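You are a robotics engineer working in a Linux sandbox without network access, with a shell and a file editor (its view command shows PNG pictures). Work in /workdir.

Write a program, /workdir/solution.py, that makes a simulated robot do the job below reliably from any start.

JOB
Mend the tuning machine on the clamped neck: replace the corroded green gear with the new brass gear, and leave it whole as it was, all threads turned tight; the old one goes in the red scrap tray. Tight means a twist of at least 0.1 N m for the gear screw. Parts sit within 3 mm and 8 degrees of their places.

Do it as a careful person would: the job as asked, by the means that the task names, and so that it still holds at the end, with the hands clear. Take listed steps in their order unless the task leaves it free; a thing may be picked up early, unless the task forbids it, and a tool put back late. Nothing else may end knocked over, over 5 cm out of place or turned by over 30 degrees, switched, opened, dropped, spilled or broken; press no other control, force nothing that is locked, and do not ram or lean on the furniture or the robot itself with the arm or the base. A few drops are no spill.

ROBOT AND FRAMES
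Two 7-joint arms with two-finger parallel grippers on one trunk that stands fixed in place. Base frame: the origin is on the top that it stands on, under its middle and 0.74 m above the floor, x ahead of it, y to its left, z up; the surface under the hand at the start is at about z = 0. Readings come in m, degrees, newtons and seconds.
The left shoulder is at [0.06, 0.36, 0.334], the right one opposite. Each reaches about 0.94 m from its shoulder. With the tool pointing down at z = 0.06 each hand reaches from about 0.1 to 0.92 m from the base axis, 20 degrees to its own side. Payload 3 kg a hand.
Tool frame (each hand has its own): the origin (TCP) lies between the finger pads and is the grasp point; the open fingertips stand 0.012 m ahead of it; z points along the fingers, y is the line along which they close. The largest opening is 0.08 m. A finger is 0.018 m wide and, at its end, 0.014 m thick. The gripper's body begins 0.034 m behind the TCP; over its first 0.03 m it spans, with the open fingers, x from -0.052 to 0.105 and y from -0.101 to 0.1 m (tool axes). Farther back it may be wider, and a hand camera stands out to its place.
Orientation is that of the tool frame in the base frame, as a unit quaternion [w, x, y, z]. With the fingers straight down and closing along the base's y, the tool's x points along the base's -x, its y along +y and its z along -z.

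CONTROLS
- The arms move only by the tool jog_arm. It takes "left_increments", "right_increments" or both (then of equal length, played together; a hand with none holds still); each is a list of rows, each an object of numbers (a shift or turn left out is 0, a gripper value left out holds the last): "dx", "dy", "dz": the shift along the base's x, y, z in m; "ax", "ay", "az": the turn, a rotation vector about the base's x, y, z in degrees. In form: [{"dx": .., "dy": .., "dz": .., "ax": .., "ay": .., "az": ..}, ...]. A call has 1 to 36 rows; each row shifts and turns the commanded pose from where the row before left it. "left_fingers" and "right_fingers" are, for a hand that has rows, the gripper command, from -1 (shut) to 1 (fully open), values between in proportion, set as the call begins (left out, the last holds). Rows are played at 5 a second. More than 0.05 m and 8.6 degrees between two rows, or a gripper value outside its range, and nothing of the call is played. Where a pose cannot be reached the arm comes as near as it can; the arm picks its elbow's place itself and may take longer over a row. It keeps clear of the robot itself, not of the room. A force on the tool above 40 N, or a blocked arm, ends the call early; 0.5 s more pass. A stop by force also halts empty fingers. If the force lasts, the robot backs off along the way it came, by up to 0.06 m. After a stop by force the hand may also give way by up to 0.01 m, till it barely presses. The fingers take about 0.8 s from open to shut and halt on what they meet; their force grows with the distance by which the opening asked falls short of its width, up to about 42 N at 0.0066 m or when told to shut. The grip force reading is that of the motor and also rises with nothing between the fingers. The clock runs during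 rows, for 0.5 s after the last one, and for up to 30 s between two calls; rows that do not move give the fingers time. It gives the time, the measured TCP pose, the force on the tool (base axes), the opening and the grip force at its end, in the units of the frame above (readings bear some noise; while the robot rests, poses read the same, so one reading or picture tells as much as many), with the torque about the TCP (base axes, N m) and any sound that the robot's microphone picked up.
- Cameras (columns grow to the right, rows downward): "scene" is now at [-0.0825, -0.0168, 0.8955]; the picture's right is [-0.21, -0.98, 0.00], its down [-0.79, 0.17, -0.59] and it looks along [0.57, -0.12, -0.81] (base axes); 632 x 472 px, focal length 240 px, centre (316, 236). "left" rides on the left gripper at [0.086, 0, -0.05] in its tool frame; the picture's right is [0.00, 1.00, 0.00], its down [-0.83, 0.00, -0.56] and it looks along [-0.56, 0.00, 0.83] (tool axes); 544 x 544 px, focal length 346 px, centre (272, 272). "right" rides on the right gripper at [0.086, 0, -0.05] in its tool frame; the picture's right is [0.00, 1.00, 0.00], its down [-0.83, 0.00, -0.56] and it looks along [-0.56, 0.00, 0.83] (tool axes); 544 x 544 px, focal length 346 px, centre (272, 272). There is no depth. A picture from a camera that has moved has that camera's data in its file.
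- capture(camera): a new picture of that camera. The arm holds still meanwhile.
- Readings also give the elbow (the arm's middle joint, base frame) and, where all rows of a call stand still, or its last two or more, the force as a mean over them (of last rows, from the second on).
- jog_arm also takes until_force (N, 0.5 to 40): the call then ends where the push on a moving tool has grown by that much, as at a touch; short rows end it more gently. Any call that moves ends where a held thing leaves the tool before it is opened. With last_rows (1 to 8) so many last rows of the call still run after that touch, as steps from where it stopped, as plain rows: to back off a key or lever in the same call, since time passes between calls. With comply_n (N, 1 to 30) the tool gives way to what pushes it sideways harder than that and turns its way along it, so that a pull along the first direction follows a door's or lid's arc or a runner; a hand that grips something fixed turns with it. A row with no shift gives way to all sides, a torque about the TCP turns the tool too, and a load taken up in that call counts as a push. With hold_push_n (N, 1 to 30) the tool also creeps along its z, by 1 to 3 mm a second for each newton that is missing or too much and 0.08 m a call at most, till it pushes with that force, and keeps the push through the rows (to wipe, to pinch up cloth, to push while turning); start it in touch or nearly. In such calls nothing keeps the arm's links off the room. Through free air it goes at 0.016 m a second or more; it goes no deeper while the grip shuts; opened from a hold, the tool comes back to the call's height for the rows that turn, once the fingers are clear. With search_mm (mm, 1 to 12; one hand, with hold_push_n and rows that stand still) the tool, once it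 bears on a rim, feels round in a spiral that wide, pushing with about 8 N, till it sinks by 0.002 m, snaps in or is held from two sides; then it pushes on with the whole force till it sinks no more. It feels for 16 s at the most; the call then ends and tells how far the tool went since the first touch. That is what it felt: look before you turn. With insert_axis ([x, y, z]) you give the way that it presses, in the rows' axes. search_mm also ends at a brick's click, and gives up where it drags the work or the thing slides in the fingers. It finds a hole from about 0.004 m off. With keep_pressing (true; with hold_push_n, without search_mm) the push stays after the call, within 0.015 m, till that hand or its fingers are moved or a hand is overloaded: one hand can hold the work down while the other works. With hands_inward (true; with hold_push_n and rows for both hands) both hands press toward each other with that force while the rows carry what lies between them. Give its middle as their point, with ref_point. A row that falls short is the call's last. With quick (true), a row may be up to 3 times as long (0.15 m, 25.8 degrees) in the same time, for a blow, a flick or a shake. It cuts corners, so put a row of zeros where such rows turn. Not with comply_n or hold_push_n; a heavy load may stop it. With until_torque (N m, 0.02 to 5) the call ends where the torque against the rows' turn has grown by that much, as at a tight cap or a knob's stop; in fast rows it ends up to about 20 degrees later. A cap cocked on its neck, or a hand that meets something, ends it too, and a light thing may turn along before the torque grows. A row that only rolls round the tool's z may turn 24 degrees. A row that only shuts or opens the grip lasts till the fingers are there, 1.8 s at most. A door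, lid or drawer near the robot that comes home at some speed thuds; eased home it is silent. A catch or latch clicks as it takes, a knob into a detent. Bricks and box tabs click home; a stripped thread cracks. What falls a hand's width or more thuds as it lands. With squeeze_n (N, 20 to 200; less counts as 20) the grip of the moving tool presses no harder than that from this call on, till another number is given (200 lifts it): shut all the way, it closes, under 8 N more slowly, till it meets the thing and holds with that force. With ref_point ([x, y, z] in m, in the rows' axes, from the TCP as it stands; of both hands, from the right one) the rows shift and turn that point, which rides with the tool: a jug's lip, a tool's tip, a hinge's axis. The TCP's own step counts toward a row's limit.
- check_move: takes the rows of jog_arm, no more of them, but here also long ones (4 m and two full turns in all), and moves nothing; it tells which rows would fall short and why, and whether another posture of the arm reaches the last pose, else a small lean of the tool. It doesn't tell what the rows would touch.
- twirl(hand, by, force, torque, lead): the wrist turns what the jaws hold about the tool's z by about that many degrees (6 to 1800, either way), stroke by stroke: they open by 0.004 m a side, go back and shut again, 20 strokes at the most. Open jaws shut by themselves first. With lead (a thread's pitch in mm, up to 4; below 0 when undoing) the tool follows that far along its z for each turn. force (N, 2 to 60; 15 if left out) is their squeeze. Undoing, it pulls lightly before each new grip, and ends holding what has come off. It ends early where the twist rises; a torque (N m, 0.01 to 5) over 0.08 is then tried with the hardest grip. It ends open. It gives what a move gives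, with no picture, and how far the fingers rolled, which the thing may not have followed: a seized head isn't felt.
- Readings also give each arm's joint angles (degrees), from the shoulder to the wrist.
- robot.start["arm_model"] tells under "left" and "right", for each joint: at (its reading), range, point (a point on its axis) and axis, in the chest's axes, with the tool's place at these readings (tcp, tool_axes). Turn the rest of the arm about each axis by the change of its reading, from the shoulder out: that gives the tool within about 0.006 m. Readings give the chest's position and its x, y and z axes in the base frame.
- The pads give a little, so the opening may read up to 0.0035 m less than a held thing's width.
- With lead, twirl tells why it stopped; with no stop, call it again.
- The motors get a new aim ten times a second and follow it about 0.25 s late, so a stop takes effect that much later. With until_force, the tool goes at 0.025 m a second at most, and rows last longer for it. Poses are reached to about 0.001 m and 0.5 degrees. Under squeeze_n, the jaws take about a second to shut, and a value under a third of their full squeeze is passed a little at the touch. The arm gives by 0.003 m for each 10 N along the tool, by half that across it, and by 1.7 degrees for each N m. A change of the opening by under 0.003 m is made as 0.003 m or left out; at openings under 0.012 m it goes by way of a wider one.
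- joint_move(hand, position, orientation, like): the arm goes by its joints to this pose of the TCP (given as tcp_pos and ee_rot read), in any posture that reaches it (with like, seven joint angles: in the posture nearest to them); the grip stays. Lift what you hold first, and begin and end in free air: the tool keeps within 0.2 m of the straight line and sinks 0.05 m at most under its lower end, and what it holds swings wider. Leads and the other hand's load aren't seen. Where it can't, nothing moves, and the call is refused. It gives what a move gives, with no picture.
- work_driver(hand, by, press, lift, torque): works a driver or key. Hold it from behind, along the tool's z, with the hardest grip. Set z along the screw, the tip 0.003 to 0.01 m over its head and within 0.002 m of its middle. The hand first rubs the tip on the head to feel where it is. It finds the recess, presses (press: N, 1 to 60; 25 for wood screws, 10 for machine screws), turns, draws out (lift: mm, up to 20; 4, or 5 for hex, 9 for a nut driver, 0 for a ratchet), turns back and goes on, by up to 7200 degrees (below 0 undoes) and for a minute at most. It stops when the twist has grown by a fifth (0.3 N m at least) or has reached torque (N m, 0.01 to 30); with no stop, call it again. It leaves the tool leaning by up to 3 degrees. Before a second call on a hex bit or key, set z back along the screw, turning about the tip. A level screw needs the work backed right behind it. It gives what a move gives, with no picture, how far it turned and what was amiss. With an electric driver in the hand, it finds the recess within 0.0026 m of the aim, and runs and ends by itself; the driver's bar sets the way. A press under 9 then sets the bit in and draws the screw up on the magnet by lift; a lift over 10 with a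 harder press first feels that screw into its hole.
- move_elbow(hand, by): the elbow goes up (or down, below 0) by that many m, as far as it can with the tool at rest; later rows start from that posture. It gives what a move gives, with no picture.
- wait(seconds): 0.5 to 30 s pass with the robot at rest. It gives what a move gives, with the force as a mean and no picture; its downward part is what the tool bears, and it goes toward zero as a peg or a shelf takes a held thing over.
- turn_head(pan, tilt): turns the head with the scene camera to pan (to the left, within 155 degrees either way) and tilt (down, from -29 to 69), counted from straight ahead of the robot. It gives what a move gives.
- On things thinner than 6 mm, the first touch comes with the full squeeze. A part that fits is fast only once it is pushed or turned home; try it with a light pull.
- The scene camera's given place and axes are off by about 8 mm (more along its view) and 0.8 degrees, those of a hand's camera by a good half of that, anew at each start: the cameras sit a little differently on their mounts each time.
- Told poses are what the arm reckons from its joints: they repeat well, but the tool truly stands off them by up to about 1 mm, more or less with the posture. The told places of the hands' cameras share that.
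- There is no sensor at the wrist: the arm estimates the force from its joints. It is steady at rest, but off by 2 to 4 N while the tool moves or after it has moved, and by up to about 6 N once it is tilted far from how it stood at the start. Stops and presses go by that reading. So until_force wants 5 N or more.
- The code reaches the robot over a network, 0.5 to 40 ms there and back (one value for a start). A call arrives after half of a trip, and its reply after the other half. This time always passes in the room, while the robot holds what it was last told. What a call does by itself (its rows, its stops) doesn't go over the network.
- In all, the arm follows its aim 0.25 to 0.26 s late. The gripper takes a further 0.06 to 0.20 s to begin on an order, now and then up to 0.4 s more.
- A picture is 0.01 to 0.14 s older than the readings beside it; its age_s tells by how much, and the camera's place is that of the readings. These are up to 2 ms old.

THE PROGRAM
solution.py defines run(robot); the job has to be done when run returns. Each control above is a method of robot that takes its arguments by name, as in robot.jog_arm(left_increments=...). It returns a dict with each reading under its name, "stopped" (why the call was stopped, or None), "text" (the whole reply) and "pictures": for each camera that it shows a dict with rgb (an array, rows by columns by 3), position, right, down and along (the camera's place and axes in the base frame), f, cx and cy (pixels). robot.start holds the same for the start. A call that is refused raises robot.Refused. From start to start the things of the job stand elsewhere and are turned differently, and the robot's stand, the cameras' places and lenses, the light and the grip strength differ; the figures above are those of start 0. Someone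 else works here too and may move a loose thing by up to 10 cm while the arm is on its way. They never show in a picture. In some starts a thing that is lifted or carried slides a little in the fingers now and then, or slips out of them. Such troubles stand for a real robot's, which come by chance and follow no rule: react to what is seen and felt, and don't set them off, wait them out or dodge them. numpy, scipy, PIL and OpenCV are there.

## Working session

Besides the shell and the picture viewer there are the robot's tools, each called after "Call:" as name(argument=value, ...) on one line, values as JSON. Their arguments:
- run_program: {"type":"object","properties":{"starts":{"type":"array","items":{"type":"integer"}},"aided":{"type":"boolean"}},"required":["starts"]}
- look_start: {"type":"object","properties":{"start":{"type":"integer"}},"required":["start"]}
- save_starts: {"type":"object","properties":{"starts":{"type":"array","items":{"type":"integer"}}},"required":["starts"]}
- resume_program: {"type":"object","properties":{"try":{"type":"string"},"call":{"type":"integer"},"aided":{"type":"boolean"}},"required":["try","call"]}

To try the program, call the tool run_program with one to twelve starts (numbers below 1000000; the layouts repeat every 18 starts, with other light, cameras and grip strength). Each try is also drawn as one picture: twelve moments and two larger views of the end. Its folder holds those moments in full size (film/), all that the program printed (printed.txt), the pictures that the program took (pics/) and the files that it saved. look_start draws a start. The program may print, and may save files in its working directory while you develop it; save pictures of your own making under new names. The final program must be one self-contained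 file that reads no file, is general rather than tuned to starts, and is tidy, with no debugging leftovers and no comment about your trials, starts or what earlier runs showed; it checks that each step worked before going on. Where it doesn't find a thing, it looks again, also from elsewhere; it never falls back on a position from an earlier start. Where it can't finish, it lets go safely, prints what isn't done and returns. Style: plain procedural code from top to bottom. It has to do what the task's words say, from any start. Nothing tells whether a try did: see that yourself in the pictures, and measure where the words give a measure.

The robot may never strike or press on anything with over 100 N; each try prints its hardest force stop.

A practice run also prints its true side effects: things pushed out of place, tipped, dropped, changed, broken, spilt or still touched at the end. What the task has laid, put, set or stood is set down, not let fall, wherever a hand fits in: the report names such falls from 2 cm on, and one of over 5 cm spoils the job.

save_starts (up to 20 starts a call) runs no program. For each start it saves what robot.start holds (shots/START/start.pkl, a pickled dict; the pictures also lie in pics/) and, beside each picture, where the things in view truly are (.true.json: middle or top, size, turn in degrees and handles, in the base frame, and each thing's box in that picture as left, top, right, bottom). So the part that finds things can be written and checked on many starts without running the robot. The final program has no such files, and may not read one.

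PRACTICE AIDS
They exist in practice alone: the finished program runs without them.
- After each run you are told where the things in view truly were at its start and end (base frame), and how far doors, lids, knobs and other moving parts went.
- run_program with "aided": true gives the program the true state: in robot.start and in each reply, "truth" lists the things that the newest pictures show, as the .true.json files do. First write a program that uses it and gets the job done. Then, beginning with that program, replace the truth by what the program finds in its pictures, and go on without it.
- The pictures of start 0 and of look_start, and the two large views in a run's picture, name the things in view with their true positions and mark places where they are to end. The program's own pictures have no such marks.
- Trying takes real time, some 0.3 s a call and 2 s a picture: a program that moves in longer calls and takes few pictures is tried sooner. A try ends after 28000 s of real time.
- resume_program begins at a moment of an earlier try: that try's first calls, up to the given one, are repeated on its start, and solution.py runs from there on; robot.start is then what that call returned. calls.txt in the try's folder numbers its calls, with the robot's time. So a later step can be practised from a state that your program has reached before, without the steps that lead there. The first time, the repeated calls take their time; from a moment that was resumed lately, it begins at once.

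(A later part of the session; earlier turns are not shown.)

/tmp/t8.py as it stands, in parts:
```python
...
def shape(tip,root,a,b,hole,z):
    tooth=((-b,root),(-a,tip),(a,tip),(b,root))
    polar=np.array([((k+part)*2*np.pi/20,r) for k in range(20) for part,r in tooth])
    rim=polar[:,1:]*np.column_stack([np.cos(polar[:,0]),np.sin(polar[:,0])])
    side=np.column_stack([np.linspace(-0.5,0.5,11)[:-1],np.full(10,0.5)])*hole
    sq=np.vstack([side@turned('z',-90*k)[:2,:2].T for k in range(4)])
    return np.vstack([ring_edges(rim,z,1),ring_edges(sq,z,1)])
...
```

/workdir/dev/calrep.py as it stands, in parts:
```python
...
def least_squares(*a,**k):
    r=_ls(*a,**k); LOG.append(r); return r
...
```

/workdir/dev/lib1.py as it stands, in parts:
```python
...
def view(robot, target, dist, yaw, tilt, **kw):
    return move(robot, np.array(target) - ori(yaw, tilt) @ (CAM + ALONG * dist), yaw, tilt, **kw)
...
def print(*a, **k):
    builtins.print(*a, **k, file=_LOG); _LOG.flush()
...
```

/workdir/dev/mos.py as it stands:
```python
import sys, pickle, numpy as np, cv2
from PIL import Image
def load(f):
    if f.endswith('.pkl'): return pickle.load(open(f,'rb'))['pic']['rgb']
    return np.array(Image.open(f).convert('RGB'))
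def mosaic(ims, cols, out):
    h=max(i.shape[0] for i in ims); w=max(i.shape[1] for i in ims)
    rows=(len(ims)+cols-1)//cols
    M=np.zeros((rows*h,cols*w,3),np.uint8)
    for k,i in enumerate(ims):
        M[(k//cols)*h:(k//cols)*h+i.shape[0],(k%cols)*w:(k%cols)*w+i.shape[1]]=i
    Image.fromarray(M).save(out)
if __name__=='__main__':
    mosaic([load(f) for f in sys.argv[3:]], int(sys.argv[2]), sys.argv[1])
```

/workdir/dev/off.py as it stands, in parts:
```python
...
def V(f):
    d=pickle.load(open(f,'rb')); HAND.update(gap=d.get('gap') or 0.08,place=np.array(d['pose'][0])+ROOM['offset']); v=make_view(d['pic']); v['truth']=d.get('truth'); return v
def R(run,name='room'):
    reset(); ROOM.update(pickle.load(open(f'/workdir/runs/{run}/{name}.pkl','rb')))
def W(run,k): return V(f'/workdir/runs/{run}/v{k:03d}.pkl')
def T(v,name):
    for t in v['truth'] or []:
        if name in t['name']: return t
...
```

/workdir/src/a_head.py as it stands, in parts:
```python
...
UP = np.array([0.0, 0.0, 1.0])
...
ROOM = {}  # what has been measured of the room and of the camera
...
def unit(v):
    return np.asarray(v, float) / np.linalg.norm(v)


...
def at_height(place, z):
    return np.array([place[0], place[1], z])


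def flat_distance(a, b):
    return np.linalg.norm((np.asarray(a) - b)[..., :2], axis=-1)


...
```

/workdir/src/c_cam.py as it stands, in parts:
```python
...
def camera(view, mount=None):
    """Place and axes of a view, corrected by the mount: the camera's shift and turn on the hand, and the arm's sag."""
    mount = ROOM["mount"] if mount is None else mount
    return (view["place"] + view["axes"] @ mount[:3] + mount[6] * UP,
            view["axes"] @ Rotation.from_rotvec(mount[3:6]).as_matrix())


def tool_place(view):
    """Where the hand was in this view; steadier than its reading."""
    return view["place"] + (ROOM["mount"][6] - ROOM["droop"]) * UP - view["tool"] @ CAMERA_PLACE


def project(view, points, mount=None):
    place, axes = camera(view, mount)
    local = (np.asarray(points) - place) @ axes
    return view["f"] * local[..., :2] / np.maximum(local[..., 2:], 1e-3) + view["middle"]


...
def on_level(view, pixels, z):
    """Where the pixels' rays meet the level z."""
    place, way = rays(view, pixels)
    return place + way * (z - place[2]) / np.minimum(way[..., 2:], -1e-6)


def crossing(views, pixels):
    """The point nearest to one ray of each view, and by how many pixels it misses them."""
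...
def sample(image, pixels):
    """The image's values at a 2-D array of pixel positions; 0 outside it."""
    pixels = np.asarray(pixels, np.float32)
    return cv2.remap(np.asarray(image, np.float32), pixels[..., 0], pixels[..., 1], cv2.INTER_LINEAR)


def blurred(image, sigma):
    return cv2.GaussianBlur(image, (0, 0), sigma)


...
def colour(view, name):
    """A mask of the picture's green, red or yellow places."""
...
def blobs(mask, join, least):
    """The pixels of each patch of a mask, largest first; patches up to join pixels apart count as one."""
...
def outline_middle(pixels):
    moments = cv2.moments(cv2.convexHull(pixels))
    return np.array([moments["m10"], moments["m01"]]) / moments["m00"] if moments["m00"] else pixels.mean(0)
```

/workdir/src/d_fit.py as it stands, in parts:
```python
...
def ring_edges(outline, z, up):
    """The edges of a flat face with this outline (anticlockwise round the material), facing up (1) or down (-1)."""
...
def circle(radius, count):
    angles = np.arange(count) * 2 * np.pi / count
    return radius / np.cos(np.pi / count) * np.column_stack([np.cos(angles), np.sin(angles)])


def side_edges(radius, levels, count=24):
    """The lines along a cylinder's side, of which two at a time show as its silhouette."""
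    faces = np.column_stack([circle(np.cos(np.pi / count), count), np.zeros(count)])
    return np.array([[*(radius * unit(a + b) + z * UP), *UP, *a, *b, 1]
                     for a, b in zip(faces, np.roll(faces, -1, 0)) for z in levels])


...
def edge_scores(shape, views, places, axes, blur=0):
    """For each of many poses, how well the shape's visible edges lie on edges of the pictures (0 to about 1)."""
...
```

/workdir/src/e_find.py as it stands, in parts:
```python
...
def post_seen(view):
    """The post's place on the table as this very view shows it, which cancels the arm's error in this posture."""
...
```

```bash
cd /workdir && ls runs/013_start1; cut -c1-400 runs/013_start1/log.txt | head -50; dev/L 022_start26 | tail -9; dev/L 022_start17 | tail -9
```

```text
calls.txt
film
film.png
log.txt
pics
printed.txt
solution.py
t0.pkl
at [ 0.6286 -0.105   0.2199] err [-0.1  0.5 -0.1] rot [-0.1  0.1  0.1] F [0.0, -1.8, -0.1] gap 0.0601 t 393.9 j [ 21  20   4 109  -2  51  25] el 0.603
at [ 0.2934 -0.1969  0.2191] err [-0.6 -0.9 -0.9] rot [ 0.3 -0.1 -0.3] F [-0.8, -0.8, 1.0] gap 0.0601 t 396.2 j [ 28 -40   9 173   8  47  29] el 0.628
at [ 0.2941 -0.1956  0.1413] err [0.1 0.4 1.3] rot [-0.1  0.3  0.3] F [-0.4, 0.0, 1.9] gap 0.0601 t 397.4 j [ -2 -29  50 174  42  34   7] el 0.6359
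fine 5 [-0.2  0.   0.7]
at [ 0.2937 -0.1961  0.2403] err [-0.3 -0.1  0.3] rot [ 0.   0.1 -0.1] F [-0.4, -1.2, -0.9] gap 0.0248 t 405.5 j [  0 -52  40 169  35  60   8] el 0.5799
at [ 0.6293 -0.1055  0.2404] err [0.6 0.  0.4] rot [ 0.   0.1 -0.2] F [0.3, -0.7, 0.2] gap 0.0248 t 408.6 j [-20  26  49 107 -24  57  40] el 0.593
at [ 0.6285 -0.1052  0.2179] err [-0.2  0.3 -0.1] rot [-0.1 -0.1  0.1] F [-0.4, -0.7, 0.3] gap 0.0248 t 409.3 j [-19  28  48 108 -25  55  40] el 0.5869
     gear screw [0.629, -0.105, 0.071] -144.0 0 [0.065, 0.078]
     green cross screwdriver [0.629, -0.104, 0.162] 180.0 0 [0.084, 0.239]
0.12
clock: 472.0 | tcp_pos: [0.6244, -0.1087, 0.2075] | force: [-1.2, -0.3, 2.3] | mean force: [-0.58, -0.66, 2.79] | wrist_torque: [0.09, -0.07, 0.01] | finger_gap: 0.0248 | grasp_force: 32.3 | turned: 0.0 | stopped: the bit has found no recess
     gear screw [0.629, -0.105, 0.071] -144.0 0 [0.065, 0.078]
     green cross screwdriver [0.624, -0.109, 0.151] -78.0 1 [0.073, 0.229]
(np.float64(101.93262371481165), np.float64(-0.4954890333592673))
     gear screw [0.629, -0.105, 0.071] -144.0 0 [0.065, 0.078]
     green cross screwdriver [0.629, -0.106, 0.162] -78.0 1 [0.084, 0.24]
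0.16
clock: 486.3 | tcp_pos: [0.6306, -0.1065, 0.2085] | force: [-1.7, -0.9, 0.7] | wrist_torque: [0.09, -0.11, -0.02] | finger_gap: 0.0248 | grasp_force: 31.5 | turned: 64.0 | stopped: the twist has grown
     gear screw [0.629, -0.105, 0.071] -151.0 0 [0.065, 0.078]
     green cross screwdriver [0.63, -0.106, 0.152] -152.0 1 [0.074, 0.23]
(np.float64(27.77367926074063), np.float64(-1.2209618630524923))
     gear screw [0.629, -0.105, 0.071] -151.0 0 [0.065, 0.078]
     green cross screwdriver [0.627, -0.106, 0.161] -152.0 2 [0.083, 0.239]
0.2
clock: 533.3 | tcp_pos: [0.6281, -0.1064, 0.2083] | force: [-0.4, -0.8, 0.1] | wrist_torque: [0.21, 0.07, -0.12] | finger_gap: 0.0248 | grasp_force: 32.0 | turned: 5.0 | stopped: the twist has grown
     gear screw [0.629, -0.105, 0.071] -160.0 0 [0.065, 0.078]
     green cross screwdriver [0.628, -0.106, 0.152] -70.0 1 [0.074, 0.23]
(np.float64(109.77889755631891), np.float64(-1.5791709754279242))
     gear screw [0.629, -0.105, 0.071] -160.0 0 [0.065, 0.078]
     green cross screwdriver [0.629, -0.107, 0.162] -70.0 1 [0.084, 0.24]
0.3
clock: 546.3 | tcp_pos: [0.6271, -0.1053, 0.2082] | force: [1.0, 0.4, 0.9] | wrist_torque: [0.1, -0.02, -0.07] | finger_gap: 0.0248 | grasp_force: 32.1 | turned: 68.0 | stopped: the twist has grown
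     gear screw [0.629, -0.105, 0.071] -171.0 0 [0.065, 0.078]
     green cross screwdriver [0.628, -0.105, 0.152] -170.0 1 [0.074, 0.23]
(np.float64(9.630263452879024), np.float64(-2.369942150667586))
     gear screw [0.629, -0.105, 0.071] -171.0 0 [0.065, 0.078]
     green cross screwdriver [0.627, -0.105, 0.162] -170.0 2 [0.084, 0.24]
0.45
clock: 613.2 | tcp_pos: [0.6245, -0.108, 0.2155] | force: [-0.5, 0.0, -0.2] | wrist_torque: [0.05, -0.01, -0.27] | finger_gap: 0.0248 | grasp_force: 31.9 | turned: 81.0
     gear screw [0.629, -0.105, 0.071] -171.0 0 [0.065, 0.078]
     green cross screwdriver [0.624, -0.107, 0.16] 113.0 0 [0.083, 0.238]
(np.float64(-67.47639577647655), np.float64(-1.5583769458933208))
     gear screw [0.629, -0.105, 0.071] -171.0 0 [0.065, 0.078]
     green cross screwdriver [0.627, -0.103, 0.163] 113.0 2 [0.085, 0.241]
0.6
clock: 662.0 | tcp_pos: [0.6279, -0.102, 0.2071] | force: [-1.3, -1.4, 3.9] | wrist_torque: [0.18, 0.1, -0.07] | finger_gap: 0.0248 | grasp_force: 32.3 | turned: 18.0 | stopped: the twist has grown
     gear screw [0.629, -0.105, 0.071] 163.0 0 [0.065, 0.078]
     green cross screwdriver [0.628, -0.103, 0.152] -111.0 2 [0.074, 0.23]
(np.float64(68.63414087342113), np.float64(-1.4152248260991356))
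     gear screw [0.629, -0.105, 0.071] 163.0 0 [0.065, 0.078]
 408  535.3  < turn_screw  -> True
 408  535.3  TRUE gear screw (-0.5 0.1 71.0) 142.0 0
 414  543.6  STOP row 20 TOUCH  (0.5 0.4 90.1) [-0.5, -1.1, 0.9] 0.0
 416  545.4  = feel_head  -> 0.0781
 416  545.4  > turn_screw  4 True
 469  637.0  < turn_screw  -> True
 469  637.0  TRUE gear screw (-0.5 0.1 71.0) 126.0 0
 469  637.0  < tighten_screw  -> None
 471  640.6  END
 409  521.0  < turn_screw  -> True
 409  521.0  TRUE gear screw (0.2 0.2 71.0) 106.0 0
 418  531.5  STOP row 22 TOUCH  (-0.2 0.8 90.0) [0.1, -0.1, -0.5] 0.0
 420  533.2  = feel_head  -> 0.078
 420  533.2  > turn_screw  4 True
 466  617.1  < turn_screw  -> True
 466  617.1  TRUE gear screw (0.2 0.2 71.0) 91.0 0
 466  617.1  < tighten_screw  -> None
 468  620.7  END
```

```bash
cd /workdir && export OMP_NUM_THREADS=1 OPENBLAS_NUM_THREADS=1 && python - <<'E'
import sys; sys.path.insert(0,'dev')
from off import *
R('030_start14'); G=ROOM['origin']; print(G, ROOM['offset'])
vs=[W('030_start14',k) for k in (16,17,18,19,20)]
for v in vs[:2]:
    b=blobs(colour(v,'green'),5,200)[0]
    print(cv2.minAreaRect(on_level(v,b,0.145)[:,:2].astype(np.float32)*1000), (on_level(v,outline_middle(b),0.145)-G)*1e3)
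# rectified side views: vertical plane through the axis, perpendicular to the view
D=on_level(vs[0],outline_middle(blobs(colour(vs[0],'green'),5,200)[0]),0.145); D[2]=0
ims=[]
for v in vs[2:]:
    c=camera(v)[0]; a=unit(np.cross(UP,c-D)); 
    u,z=np.meshgrid(np.arange(-0.03,0.03,0.00015),np.arange(0.18,0.03,-0.00015))
    im=np.clip(sample(v['rgb'],project(v,D+u[...,None]*a+z[...,None]*UP))*1.3,0,255).astype(np.uint8).copy()
    for zz in range(40,180,10):
        r=int((0.18-zz/1e3)/0.00015); cv2.line(im,(0,r),(40,r),(255,255,0),1); cv2.putText(im,str(zz),(42,r+4),0,0.45,(255,255,0),1)
    for uu in range(-20,21,5):
        q=int((uu/1e3+0.03)/0.00015); cv2.line(im,(q,0),(q,20),(255,255,0),1)
    ims.append(im); print(np.degrees(np.arctan2(flat_distance(c,D),c[2]-0.1)))
R('022_start26')
fs=sorted(glob.glob('runs/027_start26/v*.pkl')); v=V(fs[5]); print(T(v,'driver'))
im=cv2.resize(np.clip(v['rgb'][170:544,190:340],0,255).astype(np.uint8),None,fx=1000/374,fy=1000/374,interpolation=cv2.INTER_CUBIC); ims.append(im[:1000])
cv2.imwrite('/tmp/m.png',np.hstack([i[:999] for i in ims])[...,::-1])
E
```

```text
[ 0.6299 -0.1046  0.    ] [0.0008 0.0004 0.0008]
((294.8009338378906, -196.64031982421875), (28.63382339477539, 26.518035888671875), 60.7005615234375) [-335.0873  -92.1809  145.    ]
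((294.9991760253906, -197.30804443359375), (30.096105575561523, 26.904605865478516), 61.119956970214844) [-335.0821  -92.4759  145.    ]
37.77833957099287
38.333457884277195
38.750841557765206
{'name': 'green cross screwdriver', 'centre': [0.629, -0.105, 0.163], 'size': [0.029, 0.025, 0.155], 'yaw': -90.0, 'tilt': 0, 'foot_top_z': [0.085, 0.241]}Traceback (most recent call last):
  File "<stdin>", line 23, in <module>
    return _nx.concatenate(arrs, 1, dtype=dtype, casting=casting)
           ~~~~~~~~~~~~~~~^^^^^^^^^^^^^^^^^^^^^^^^^^^^^^^^^^^^^^^
ValueError: all the input array dimensions except for the concatenation axis must match exactly, but along dimension 0, the array at index 0 has size 999 and the array at index 3 has size 807
```

View /tmp/m.png

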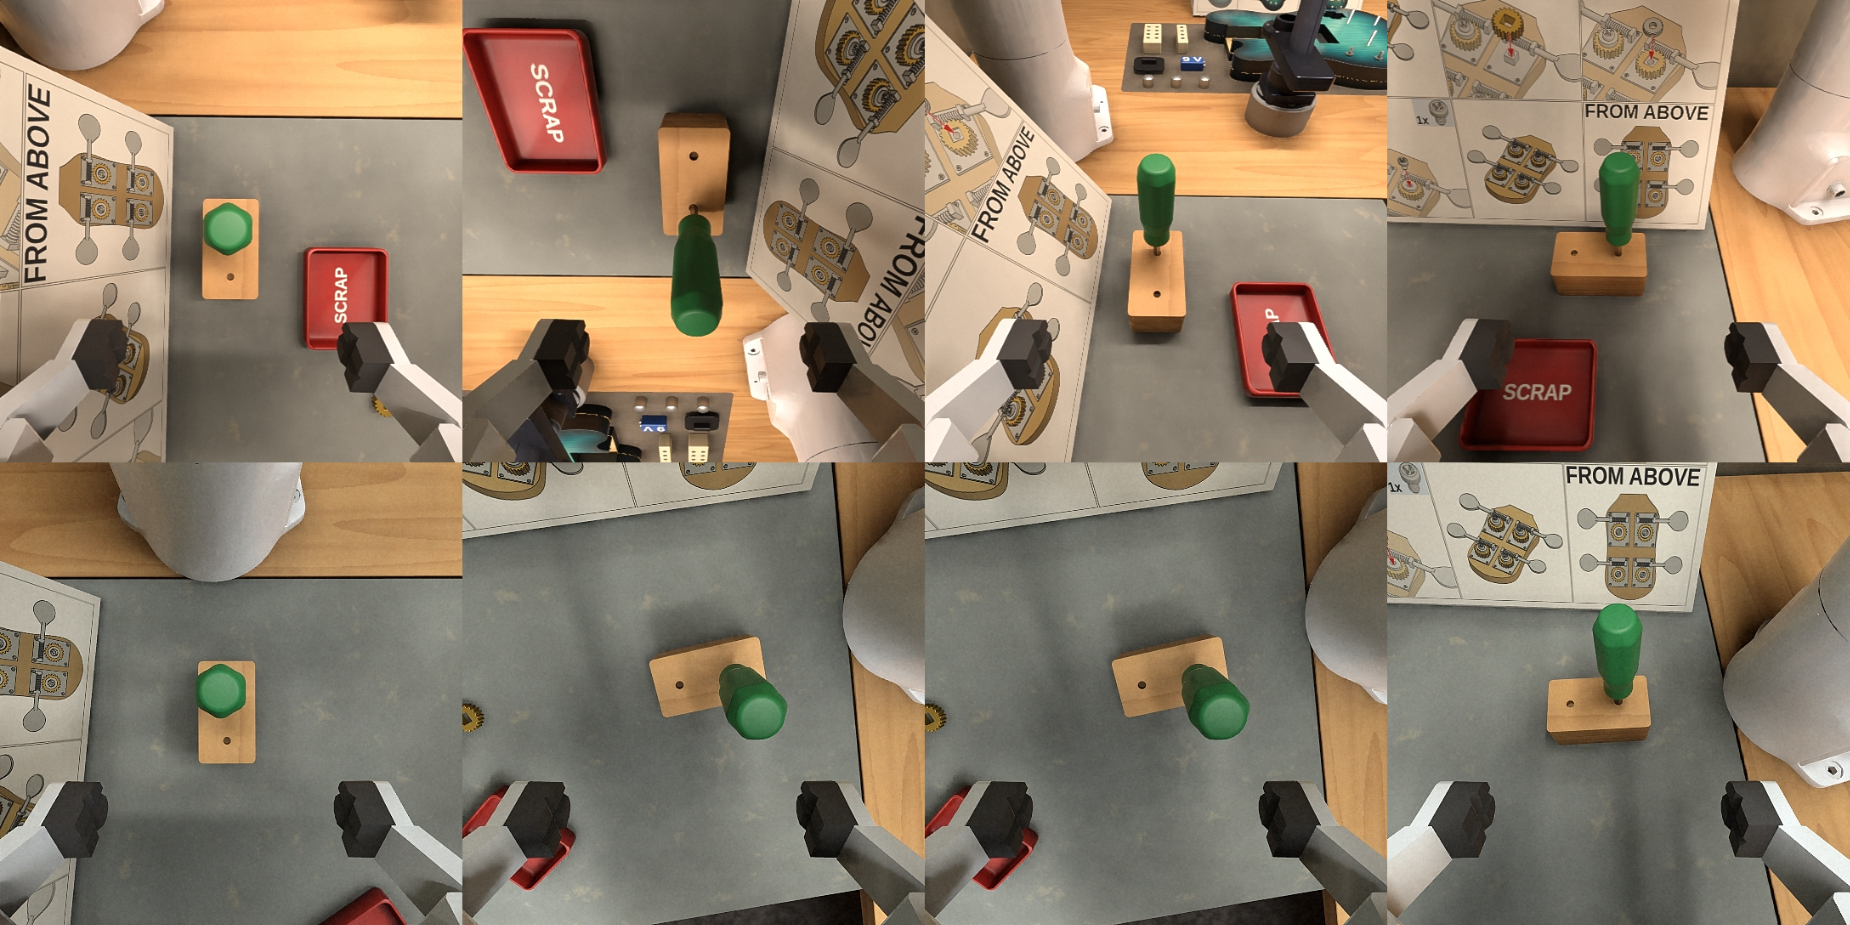

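```bash
cd /workdir && export OMP_NUM_THREADS=1 OPENBLAS_NUM_THREADS=1 && python - <<'E'
import sys; sys.path.insert(0,'dev')
from off import *
R('030_start14'); G=ROOM['origin']
vs=[W('030_start14',k) for k in (16,17,18,19,20)]
D=on_level(vs[0],outline_middle(blobs(colour(vs[0],'green'),5,200)[0]),0.145); D[2]=0
ims=[]
for v in vs[2:]:
    c=camera(v)[0]; a=unit(np.cross(UP,c-D)); 
    u,z=np.meshgrid(np.arange(-0.025,0.025,0.0002),np.arange(0.18,0.02,-0.0002))
    im=np.clip(sample(v['rgb'],project(v,D+u[...,None]*a+z[...,None]*UP))*1.3,0,255).astype(np.uint8).copy()
    for zz in range(30,180,10):
        r=int((0.18-zz/1e3)/0.0002); cv2.line(im,(0,r),(12,r),(255,255,0),1); cv2.putText(im,str(zz),(14,r+4),0,0.4,(255,255,0),1)
    ims.append(im)
R('022_start26')
fs=sorted(glob.glob('runs/027_start26/v*.pkl')); v=V(fs[5])
im=cv2.resize(np.clip(v['rgb'][170:544,190:340],0,255).astype(np.uint8),(321,800),interpolation=cv2.INTER_CUBIC); ims.append(im)
ims.append(cv2.resize(np.dstack([colour(v,'green')[170:544,190:340].astype(np.uint8)*255]*3),(321,800)))
cv2.imwrite('/tmp/m.png',np.hstack([i[:799] for i in ims])[...,::-1])
E
```

```text
(no output)
```

View /tmp/m.png

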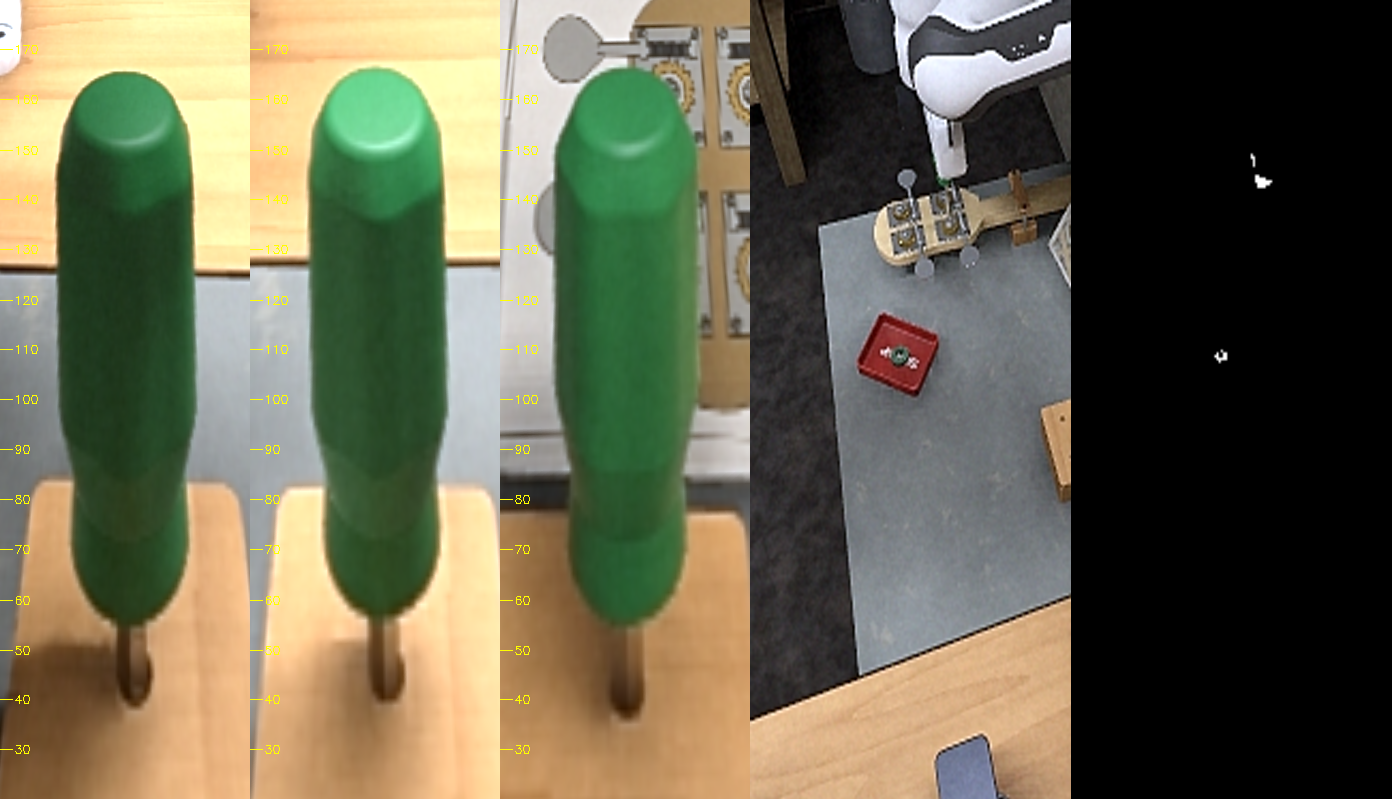

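```bash
cd /workdir && export OMP_NUM_THREADS=1 OPENBLAS_NUM_THREADS=1 && cat > /tmp/g.py <<'E'
import sys; sys.path.insert(0,'/workdir/dev')
from off import *
from scipy.optimize import minimize
def model(p):
    Rh,z1,z2,rt,zt,rc,zc,rc2,zc2=p
    return np.vstack([np.c_[circle(r*np.cos(np.pi/n),n),np.full(n,z)] for r,z,n in ((Rh,z1,6),(Rh,z2,6),(rt,zt,36),(rc,zc,36),(rc2,zc2,36))])
ways=circle(np.cos(np.pi/72),72)
sets=[]
for s,ks in ((14,(16,17,18,19,20)),(9,(16,17,18,19,20))):
    R(f'030_start{s}'); vs=[W(f'030_start{s}',k) for k in ks]
    D=on_level(vs[0],outline_middle(blobs(colour(vs[0],'green'),5,200)[0]),0.145); D[2]=0
    sets.append((dict(ROOM),D,[(v,(min(blobs(colour(v,'green'),3,300),key=lambda b:np.linalg.norm(b.mean(0)-project(v,D+0.12*UP)))@ways.T).max(0)) for v in vs]))
R('022_start26'); fs=sorted(glob.glob('/workdir/runs/027_start26/v*.pkl'))
def res(x):
    out=[]
    for i,(room,D,vs) in enumerate(sets):
        q=x[10+5*i:15+5*i]; P=D+np.r_[q[:2],0]+model(x[:9])@Rotation.from_rotvec(q[2:]).as_matrix().T
        for v,h in vs: out.append((project(v,P,room['mount'])@ways.T).max(0)+x[9]*1e3-h)
    return np.concatenate(out)
x0=np.r_[0.01443,0.102,0.149,0.0105,0.158,0.009,0.069,0.0115,0.074,0.0005,np.zeros(10)]
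f=least_squares(res,x0,x_scale=1e-3,loss='soft_l1'); print(f.x[:10]*1e3, f.fun.std())
for i in range(2):
    q=f.x[10+5*i:15+5*i]; Rm=Rotation.from_rotvec(q[2:]); print('foot',(sets[i][1]+np.r_[q[:2],0]-sets[i][0]['origin'])*1e3,np.degrees(q[2:]))
# holes
for s in (14,9):
    R(f'030_start{s}'); vs=[W(f'030_start{s}',k) for k in (16,17,18,19,20)]; D=ROOM['origin']+[-0.335+0.044,-0.091,0.045]
    px=[]
    for v in vs:
        e=project(v,D); i,j=np.round(e).astype(int); w=blurred(v['rgb'].mean(2),1.0)[j-14:j+15,i-14:i+15]; m=w<(w.min()+np.median(w))/2
        px.append(np.argwhere(m).mean(0)[::-1]+[i-14,j-14]); print(2*np.sqrt(m.sum()/np.pi)/v['f']*np.linalg.norm(camera(v)[0]-D)*1e3,end=' ')
    p,miss=crossing(vs,px); print((p-ROOM['origin'])*1e3,miss)
E
python /tmp/g.py
```

```text
[ 13.5869 111.3248 150.2586   9.6082 157.9448   7.63    74.1055   9.6898  74.4281   1.1992] 0.6718835584750129
foot [-335.4085  -89.7808    0.    ] [ 0.9489  0.1272 -0.1763]
foot [-334.7456  -91.0142    0.    ] [ 0.711  -0.0389 -0.5912]
6.581454683412766 6.727411719827966 6.189453147963651 6.04746570610237 5.458096250303018 [-292.2256  -89.9567   45.6161] 0.43556485078595464
6.5411962117770655 6.610033804588938 6.184258150504212 5.712904561047828 5.547969652397377 [-292.0601  -90.759    45.8421] 1.173336713308508
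```

```bash
cd /workdir && export OMP_NUM_THREADS=1 OPENBLAS_NUM_THREADS=1 && cat > /tmp/g2.py <<'E'
import sys; sys.path.insert(0,'/workdir/dev')
from off import *
R('022_start26'); G=ROOM['origin']
vs=[V(f) for f in sorted(glob.glob('/workdir/runs/027_start26/v*.pkl'))]; vs=[v for v in vs if v['rgb'].shape[0]==544]
print(len(vs)); ims=[]
for v in (vs[3],vs[22],vs[30]):
    tip=post_seen(v); tp=tool_place(v); print((tip-G)*1e3,(tp-G)*1e3,T(v,'driver')['foot_top_z'],T(v,'driver')['tilt'])
    c=camera(v)[0]; D=at_height(tp,tp[2]-0.138); a=unit(np.cross(UP,c-D))
    u,z=np.meshgrid(np.arange(-0.025,0.025,0.0002),np.arange(0.18,-0.01,-0.0002))
    im=np.clip(255*(sample(v['rgb'],project(v,D+u[...,None]*a+z[...,None]*UP))/255)**0.7,0,255).astype(np.uint8).copy()
    for zz in range(0,180,10):
        r=int((0.18-zz/1e3)/0.0002); cv2.line(im,(0,r),(12,r),(255,0,0),1); cv2.putText(im,str(zz),(14,r+4),0,0.4,(255,0,0),1)
    ims.append(im[:949])
    ims.append(cv2.resize(np.clip(v['rgb'][180:330,225:290],0,255).astype(np.uint8),(411,949),interpolation=cv2.INTER_CUBIC))
cv2.imwrite('/tmp/m.png',np.hstack(ims[:4])[...,::-1])
E
python /tmp/g2.py
```

```text
53
[ 0.5119 -0.1508  0.213 ] [  0.7154   0.0689 218.6159] [0.085, 0.24] 0
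[ 0.2759 -0.3128  0.3812] [  0.4059  -0.1364 208.4285] [0.075, 0.23] 0
[ 0.2992 -0.252   0.5613] [  0.3602  -0.1288 208.5214] [0.075, 0.23] 0
```

View /tmp/m.png

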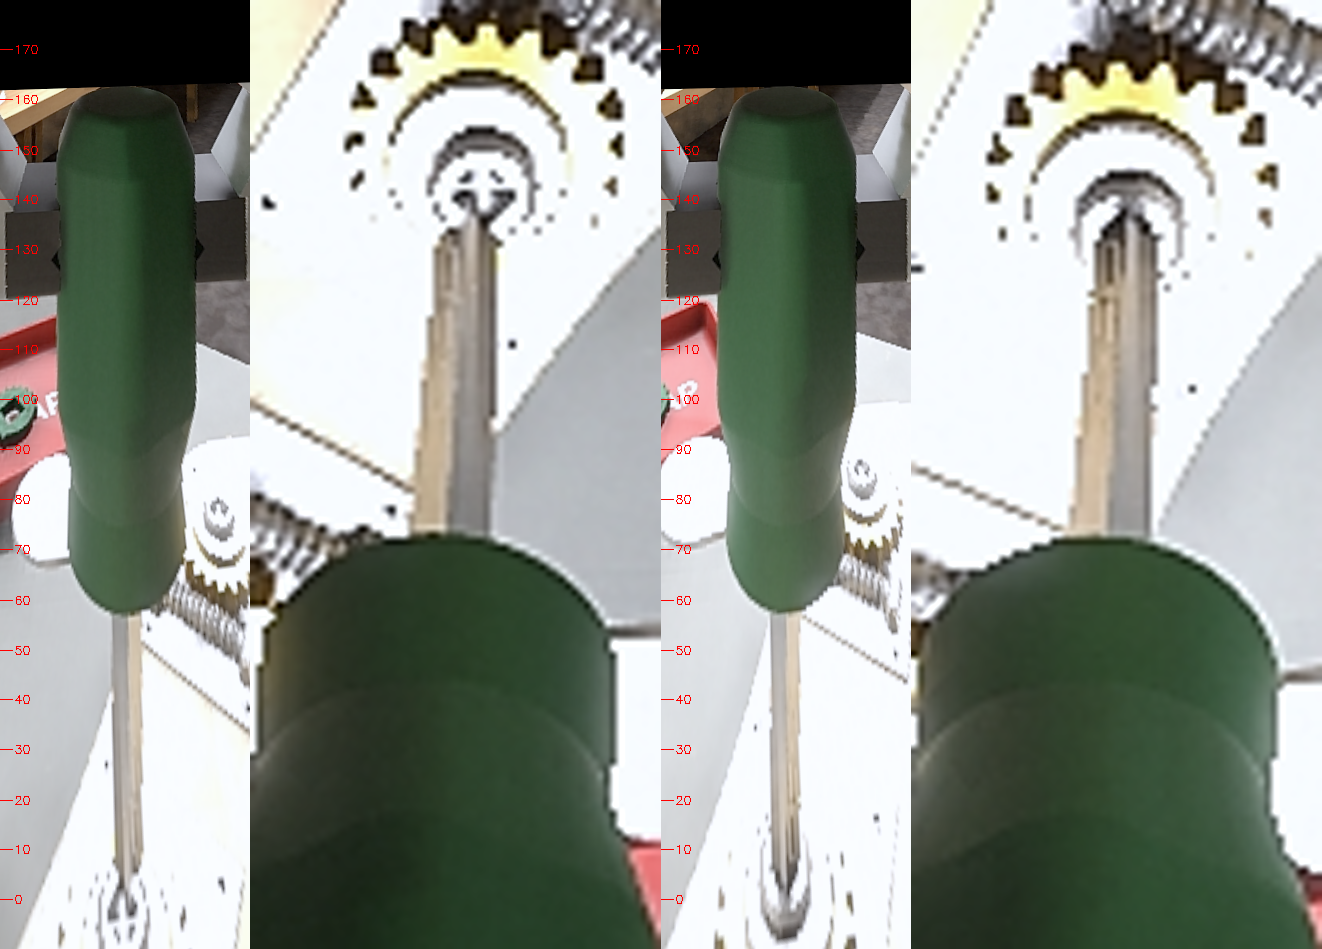

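```bash
cd /workdir && export OMP_NUM_THREADS=1 OPENBLAS_NUM_THREADS=1 && cat > /tmp/g3.py <<'E'
import sys; sys.path.insert(0,'/workdir/dev')
from off import *
cases=[]
for s,foot,rv in ((14,[-335.4085,-89.7808,0],[0.9489,0.1272,-0.1763]),(9,[-334.7456,-91.0142,0],[0.711,-0.0389,-0.5912])):
    R(f'030_start{s}'); cases.append((dict(ROOM),[W(f'030_start{s}',k) for k in (18,19,20)],ROOM['origin']+np.array(foot)/1e3,Rotation.from_rotvec(rv,degrees=True).as_matrix()))
R('022_start26')
vs=[V(f) for f in sorted(glob.glob('/workdir/runs/027_start26/v*.pkl'))]; vs=[v for v in vs if v['rgb'].shape[0]==544]
for v in (vs[22],vs[26],vs[30]):
    tip=at_height(post_seen(v),0.0748); z=unit(tool_place(v)-tip); y=unit(np.cross(z,-v['tool'][:,0])); cases.append((dict(ROOM),[v],tip-0.004*z,np.c_[np.cross(y,z),y,z]))
def score(shape,which):
    out=[]
    for i in which:
        room,vs,p,a=cases[i]; ROOM.update(room); out.append(edge_scores(shape,vs,(p+0.1*a[:,2])[None],a[None])[0])
    return np.mean(out)
def scan(name,make,rs,zs):
    for which in ((0,1),(2,3,4)):
        S=np.array([[score(make(r/1e3,z/1e3-0.1),which) for z in zs] for r in rs]); o=np.argsort(-S.ravel())[:4]
        print(name,which,[(round(float(rs[k//len(zs)]),2),round(float(zs[k%len(zs)]),1),round(float(S.ravel()[k]),2)) for k in o])
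import builtins
def unhid(view,z=1): return np.ones(view['rgb'].shape[:2],np.float32)
unhidden=unhid
import off; off.unhidden=unhid
def go(sh): off.SCREW=sh; return sh
scan('collar bottom',lambda r,z:go(ring_edges(circle(r,48),z,-1)),np.arange(8,12.1,0.25),np.arange(70,80,0.5))
scan('collar side',lambda r,z:go(side_edges(r,[z-0.001,z+0.001],48)),np.arange(8,12.1,0.25),np.arange(74,100,2.))
scan('top',lambda r,z:go(ring_edges(circle(r,48),z,1)),np.arange(8,12.1,0.25),np.arange(156,161,0.5))
scan('hex side',lambda r,z:go(side_edges(r,[z-0.001,z+0.001],6)),np.arange(13,15.5,0.2),np.arange(100,154,4.))
scan('shaft',lambda r,z:go(side_edges(r,[z-0.002,z+0.002],48)),np.arange(2,4,0.1),np.arange(8,52,4.))
print(side_edges(1,[0],6)[:,:3], circle(1,6))
E
python /tmp/g3.py
```

```text
collar bottom (0, 1) [(11.25, 74.5, 0.82), (11.5, 75.0, 0.82), (11.5, 74.5, 0.82), (11.75, 75.5, 0.82)]
collar bottom (2, 3, 4) [(11.5, 74.5, 0.86), (11.5, 75.0, 0.85), (11.25, 74.5, 0.85), (11.25, 74.0, 0.84)]
collar side (0, 1) [(11.5, 74.0, 0.83), (11.25, 74.0, 0.83), (11.5, 76.0, 0.83), (11.25, 76.0, 0.83)]
collar side (2, 3, 4) [(11.0, 88.0, 0.83), (11.25, 90.0, 0.81), (10.75, 88.0, 0.8), (11.5, 90.0, 0.8)]
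top (0, 1) [(10.0, 158.5, 0.7), (10.25, 158.5, 0.69), (10.0, 158.0, 0.69), (10.25, 158.0, 0.69)]
top (2, 3, 4) [(10.0, 159.0, 0.42), (10.25, 159.0, 0.42), (10.0, 158.5, 0.39), (10.25, 158.5, 0.39)]
hex side (0, 1) [(13.4, 104.0, 0.79), (13.6, 104.0, 0.79), (13.4, 100.0, 0.79), (13.2, 100.0, 0.79)]
hex side (2, 3, 4) [(14.0, 104.0, 0.87), (13.8, 108.0, 0.87), (13.8, 104.0, 0.86), (14.0, 108.0, 0.86)]
shaft (0, 1) [(3.6, 48.0, 0.55), (3.7, 48.0, 0.55), (3.5, 48.0, 0.55), (3.4, 48.0, 0.54)]
shaft (2, 3, 4) [(2.7, 8.0, 0.86), (2.8, 8.0, 0.86), (2.6, 8.0, 0.86), (2.9, 8.0, 0.86)]
[[ 0.866  0.5    0.   ]
 [ 0.     1.     0.   ]
 [-0.866  0.5    0.   ]
 [-0.866 -0.5    0.   ]
 [-0.    -1.     0.   ]
 [ 0.866 -0.5    0.   ]] [[ 1.1547  0.    ]
 [ 0.5774  1.    ]
 [-0.5774  1.    ]
 [-1.1547  0.    ]
 [-0.5774 -1.    ]
 [ 0.5774 -1.    ]]
```

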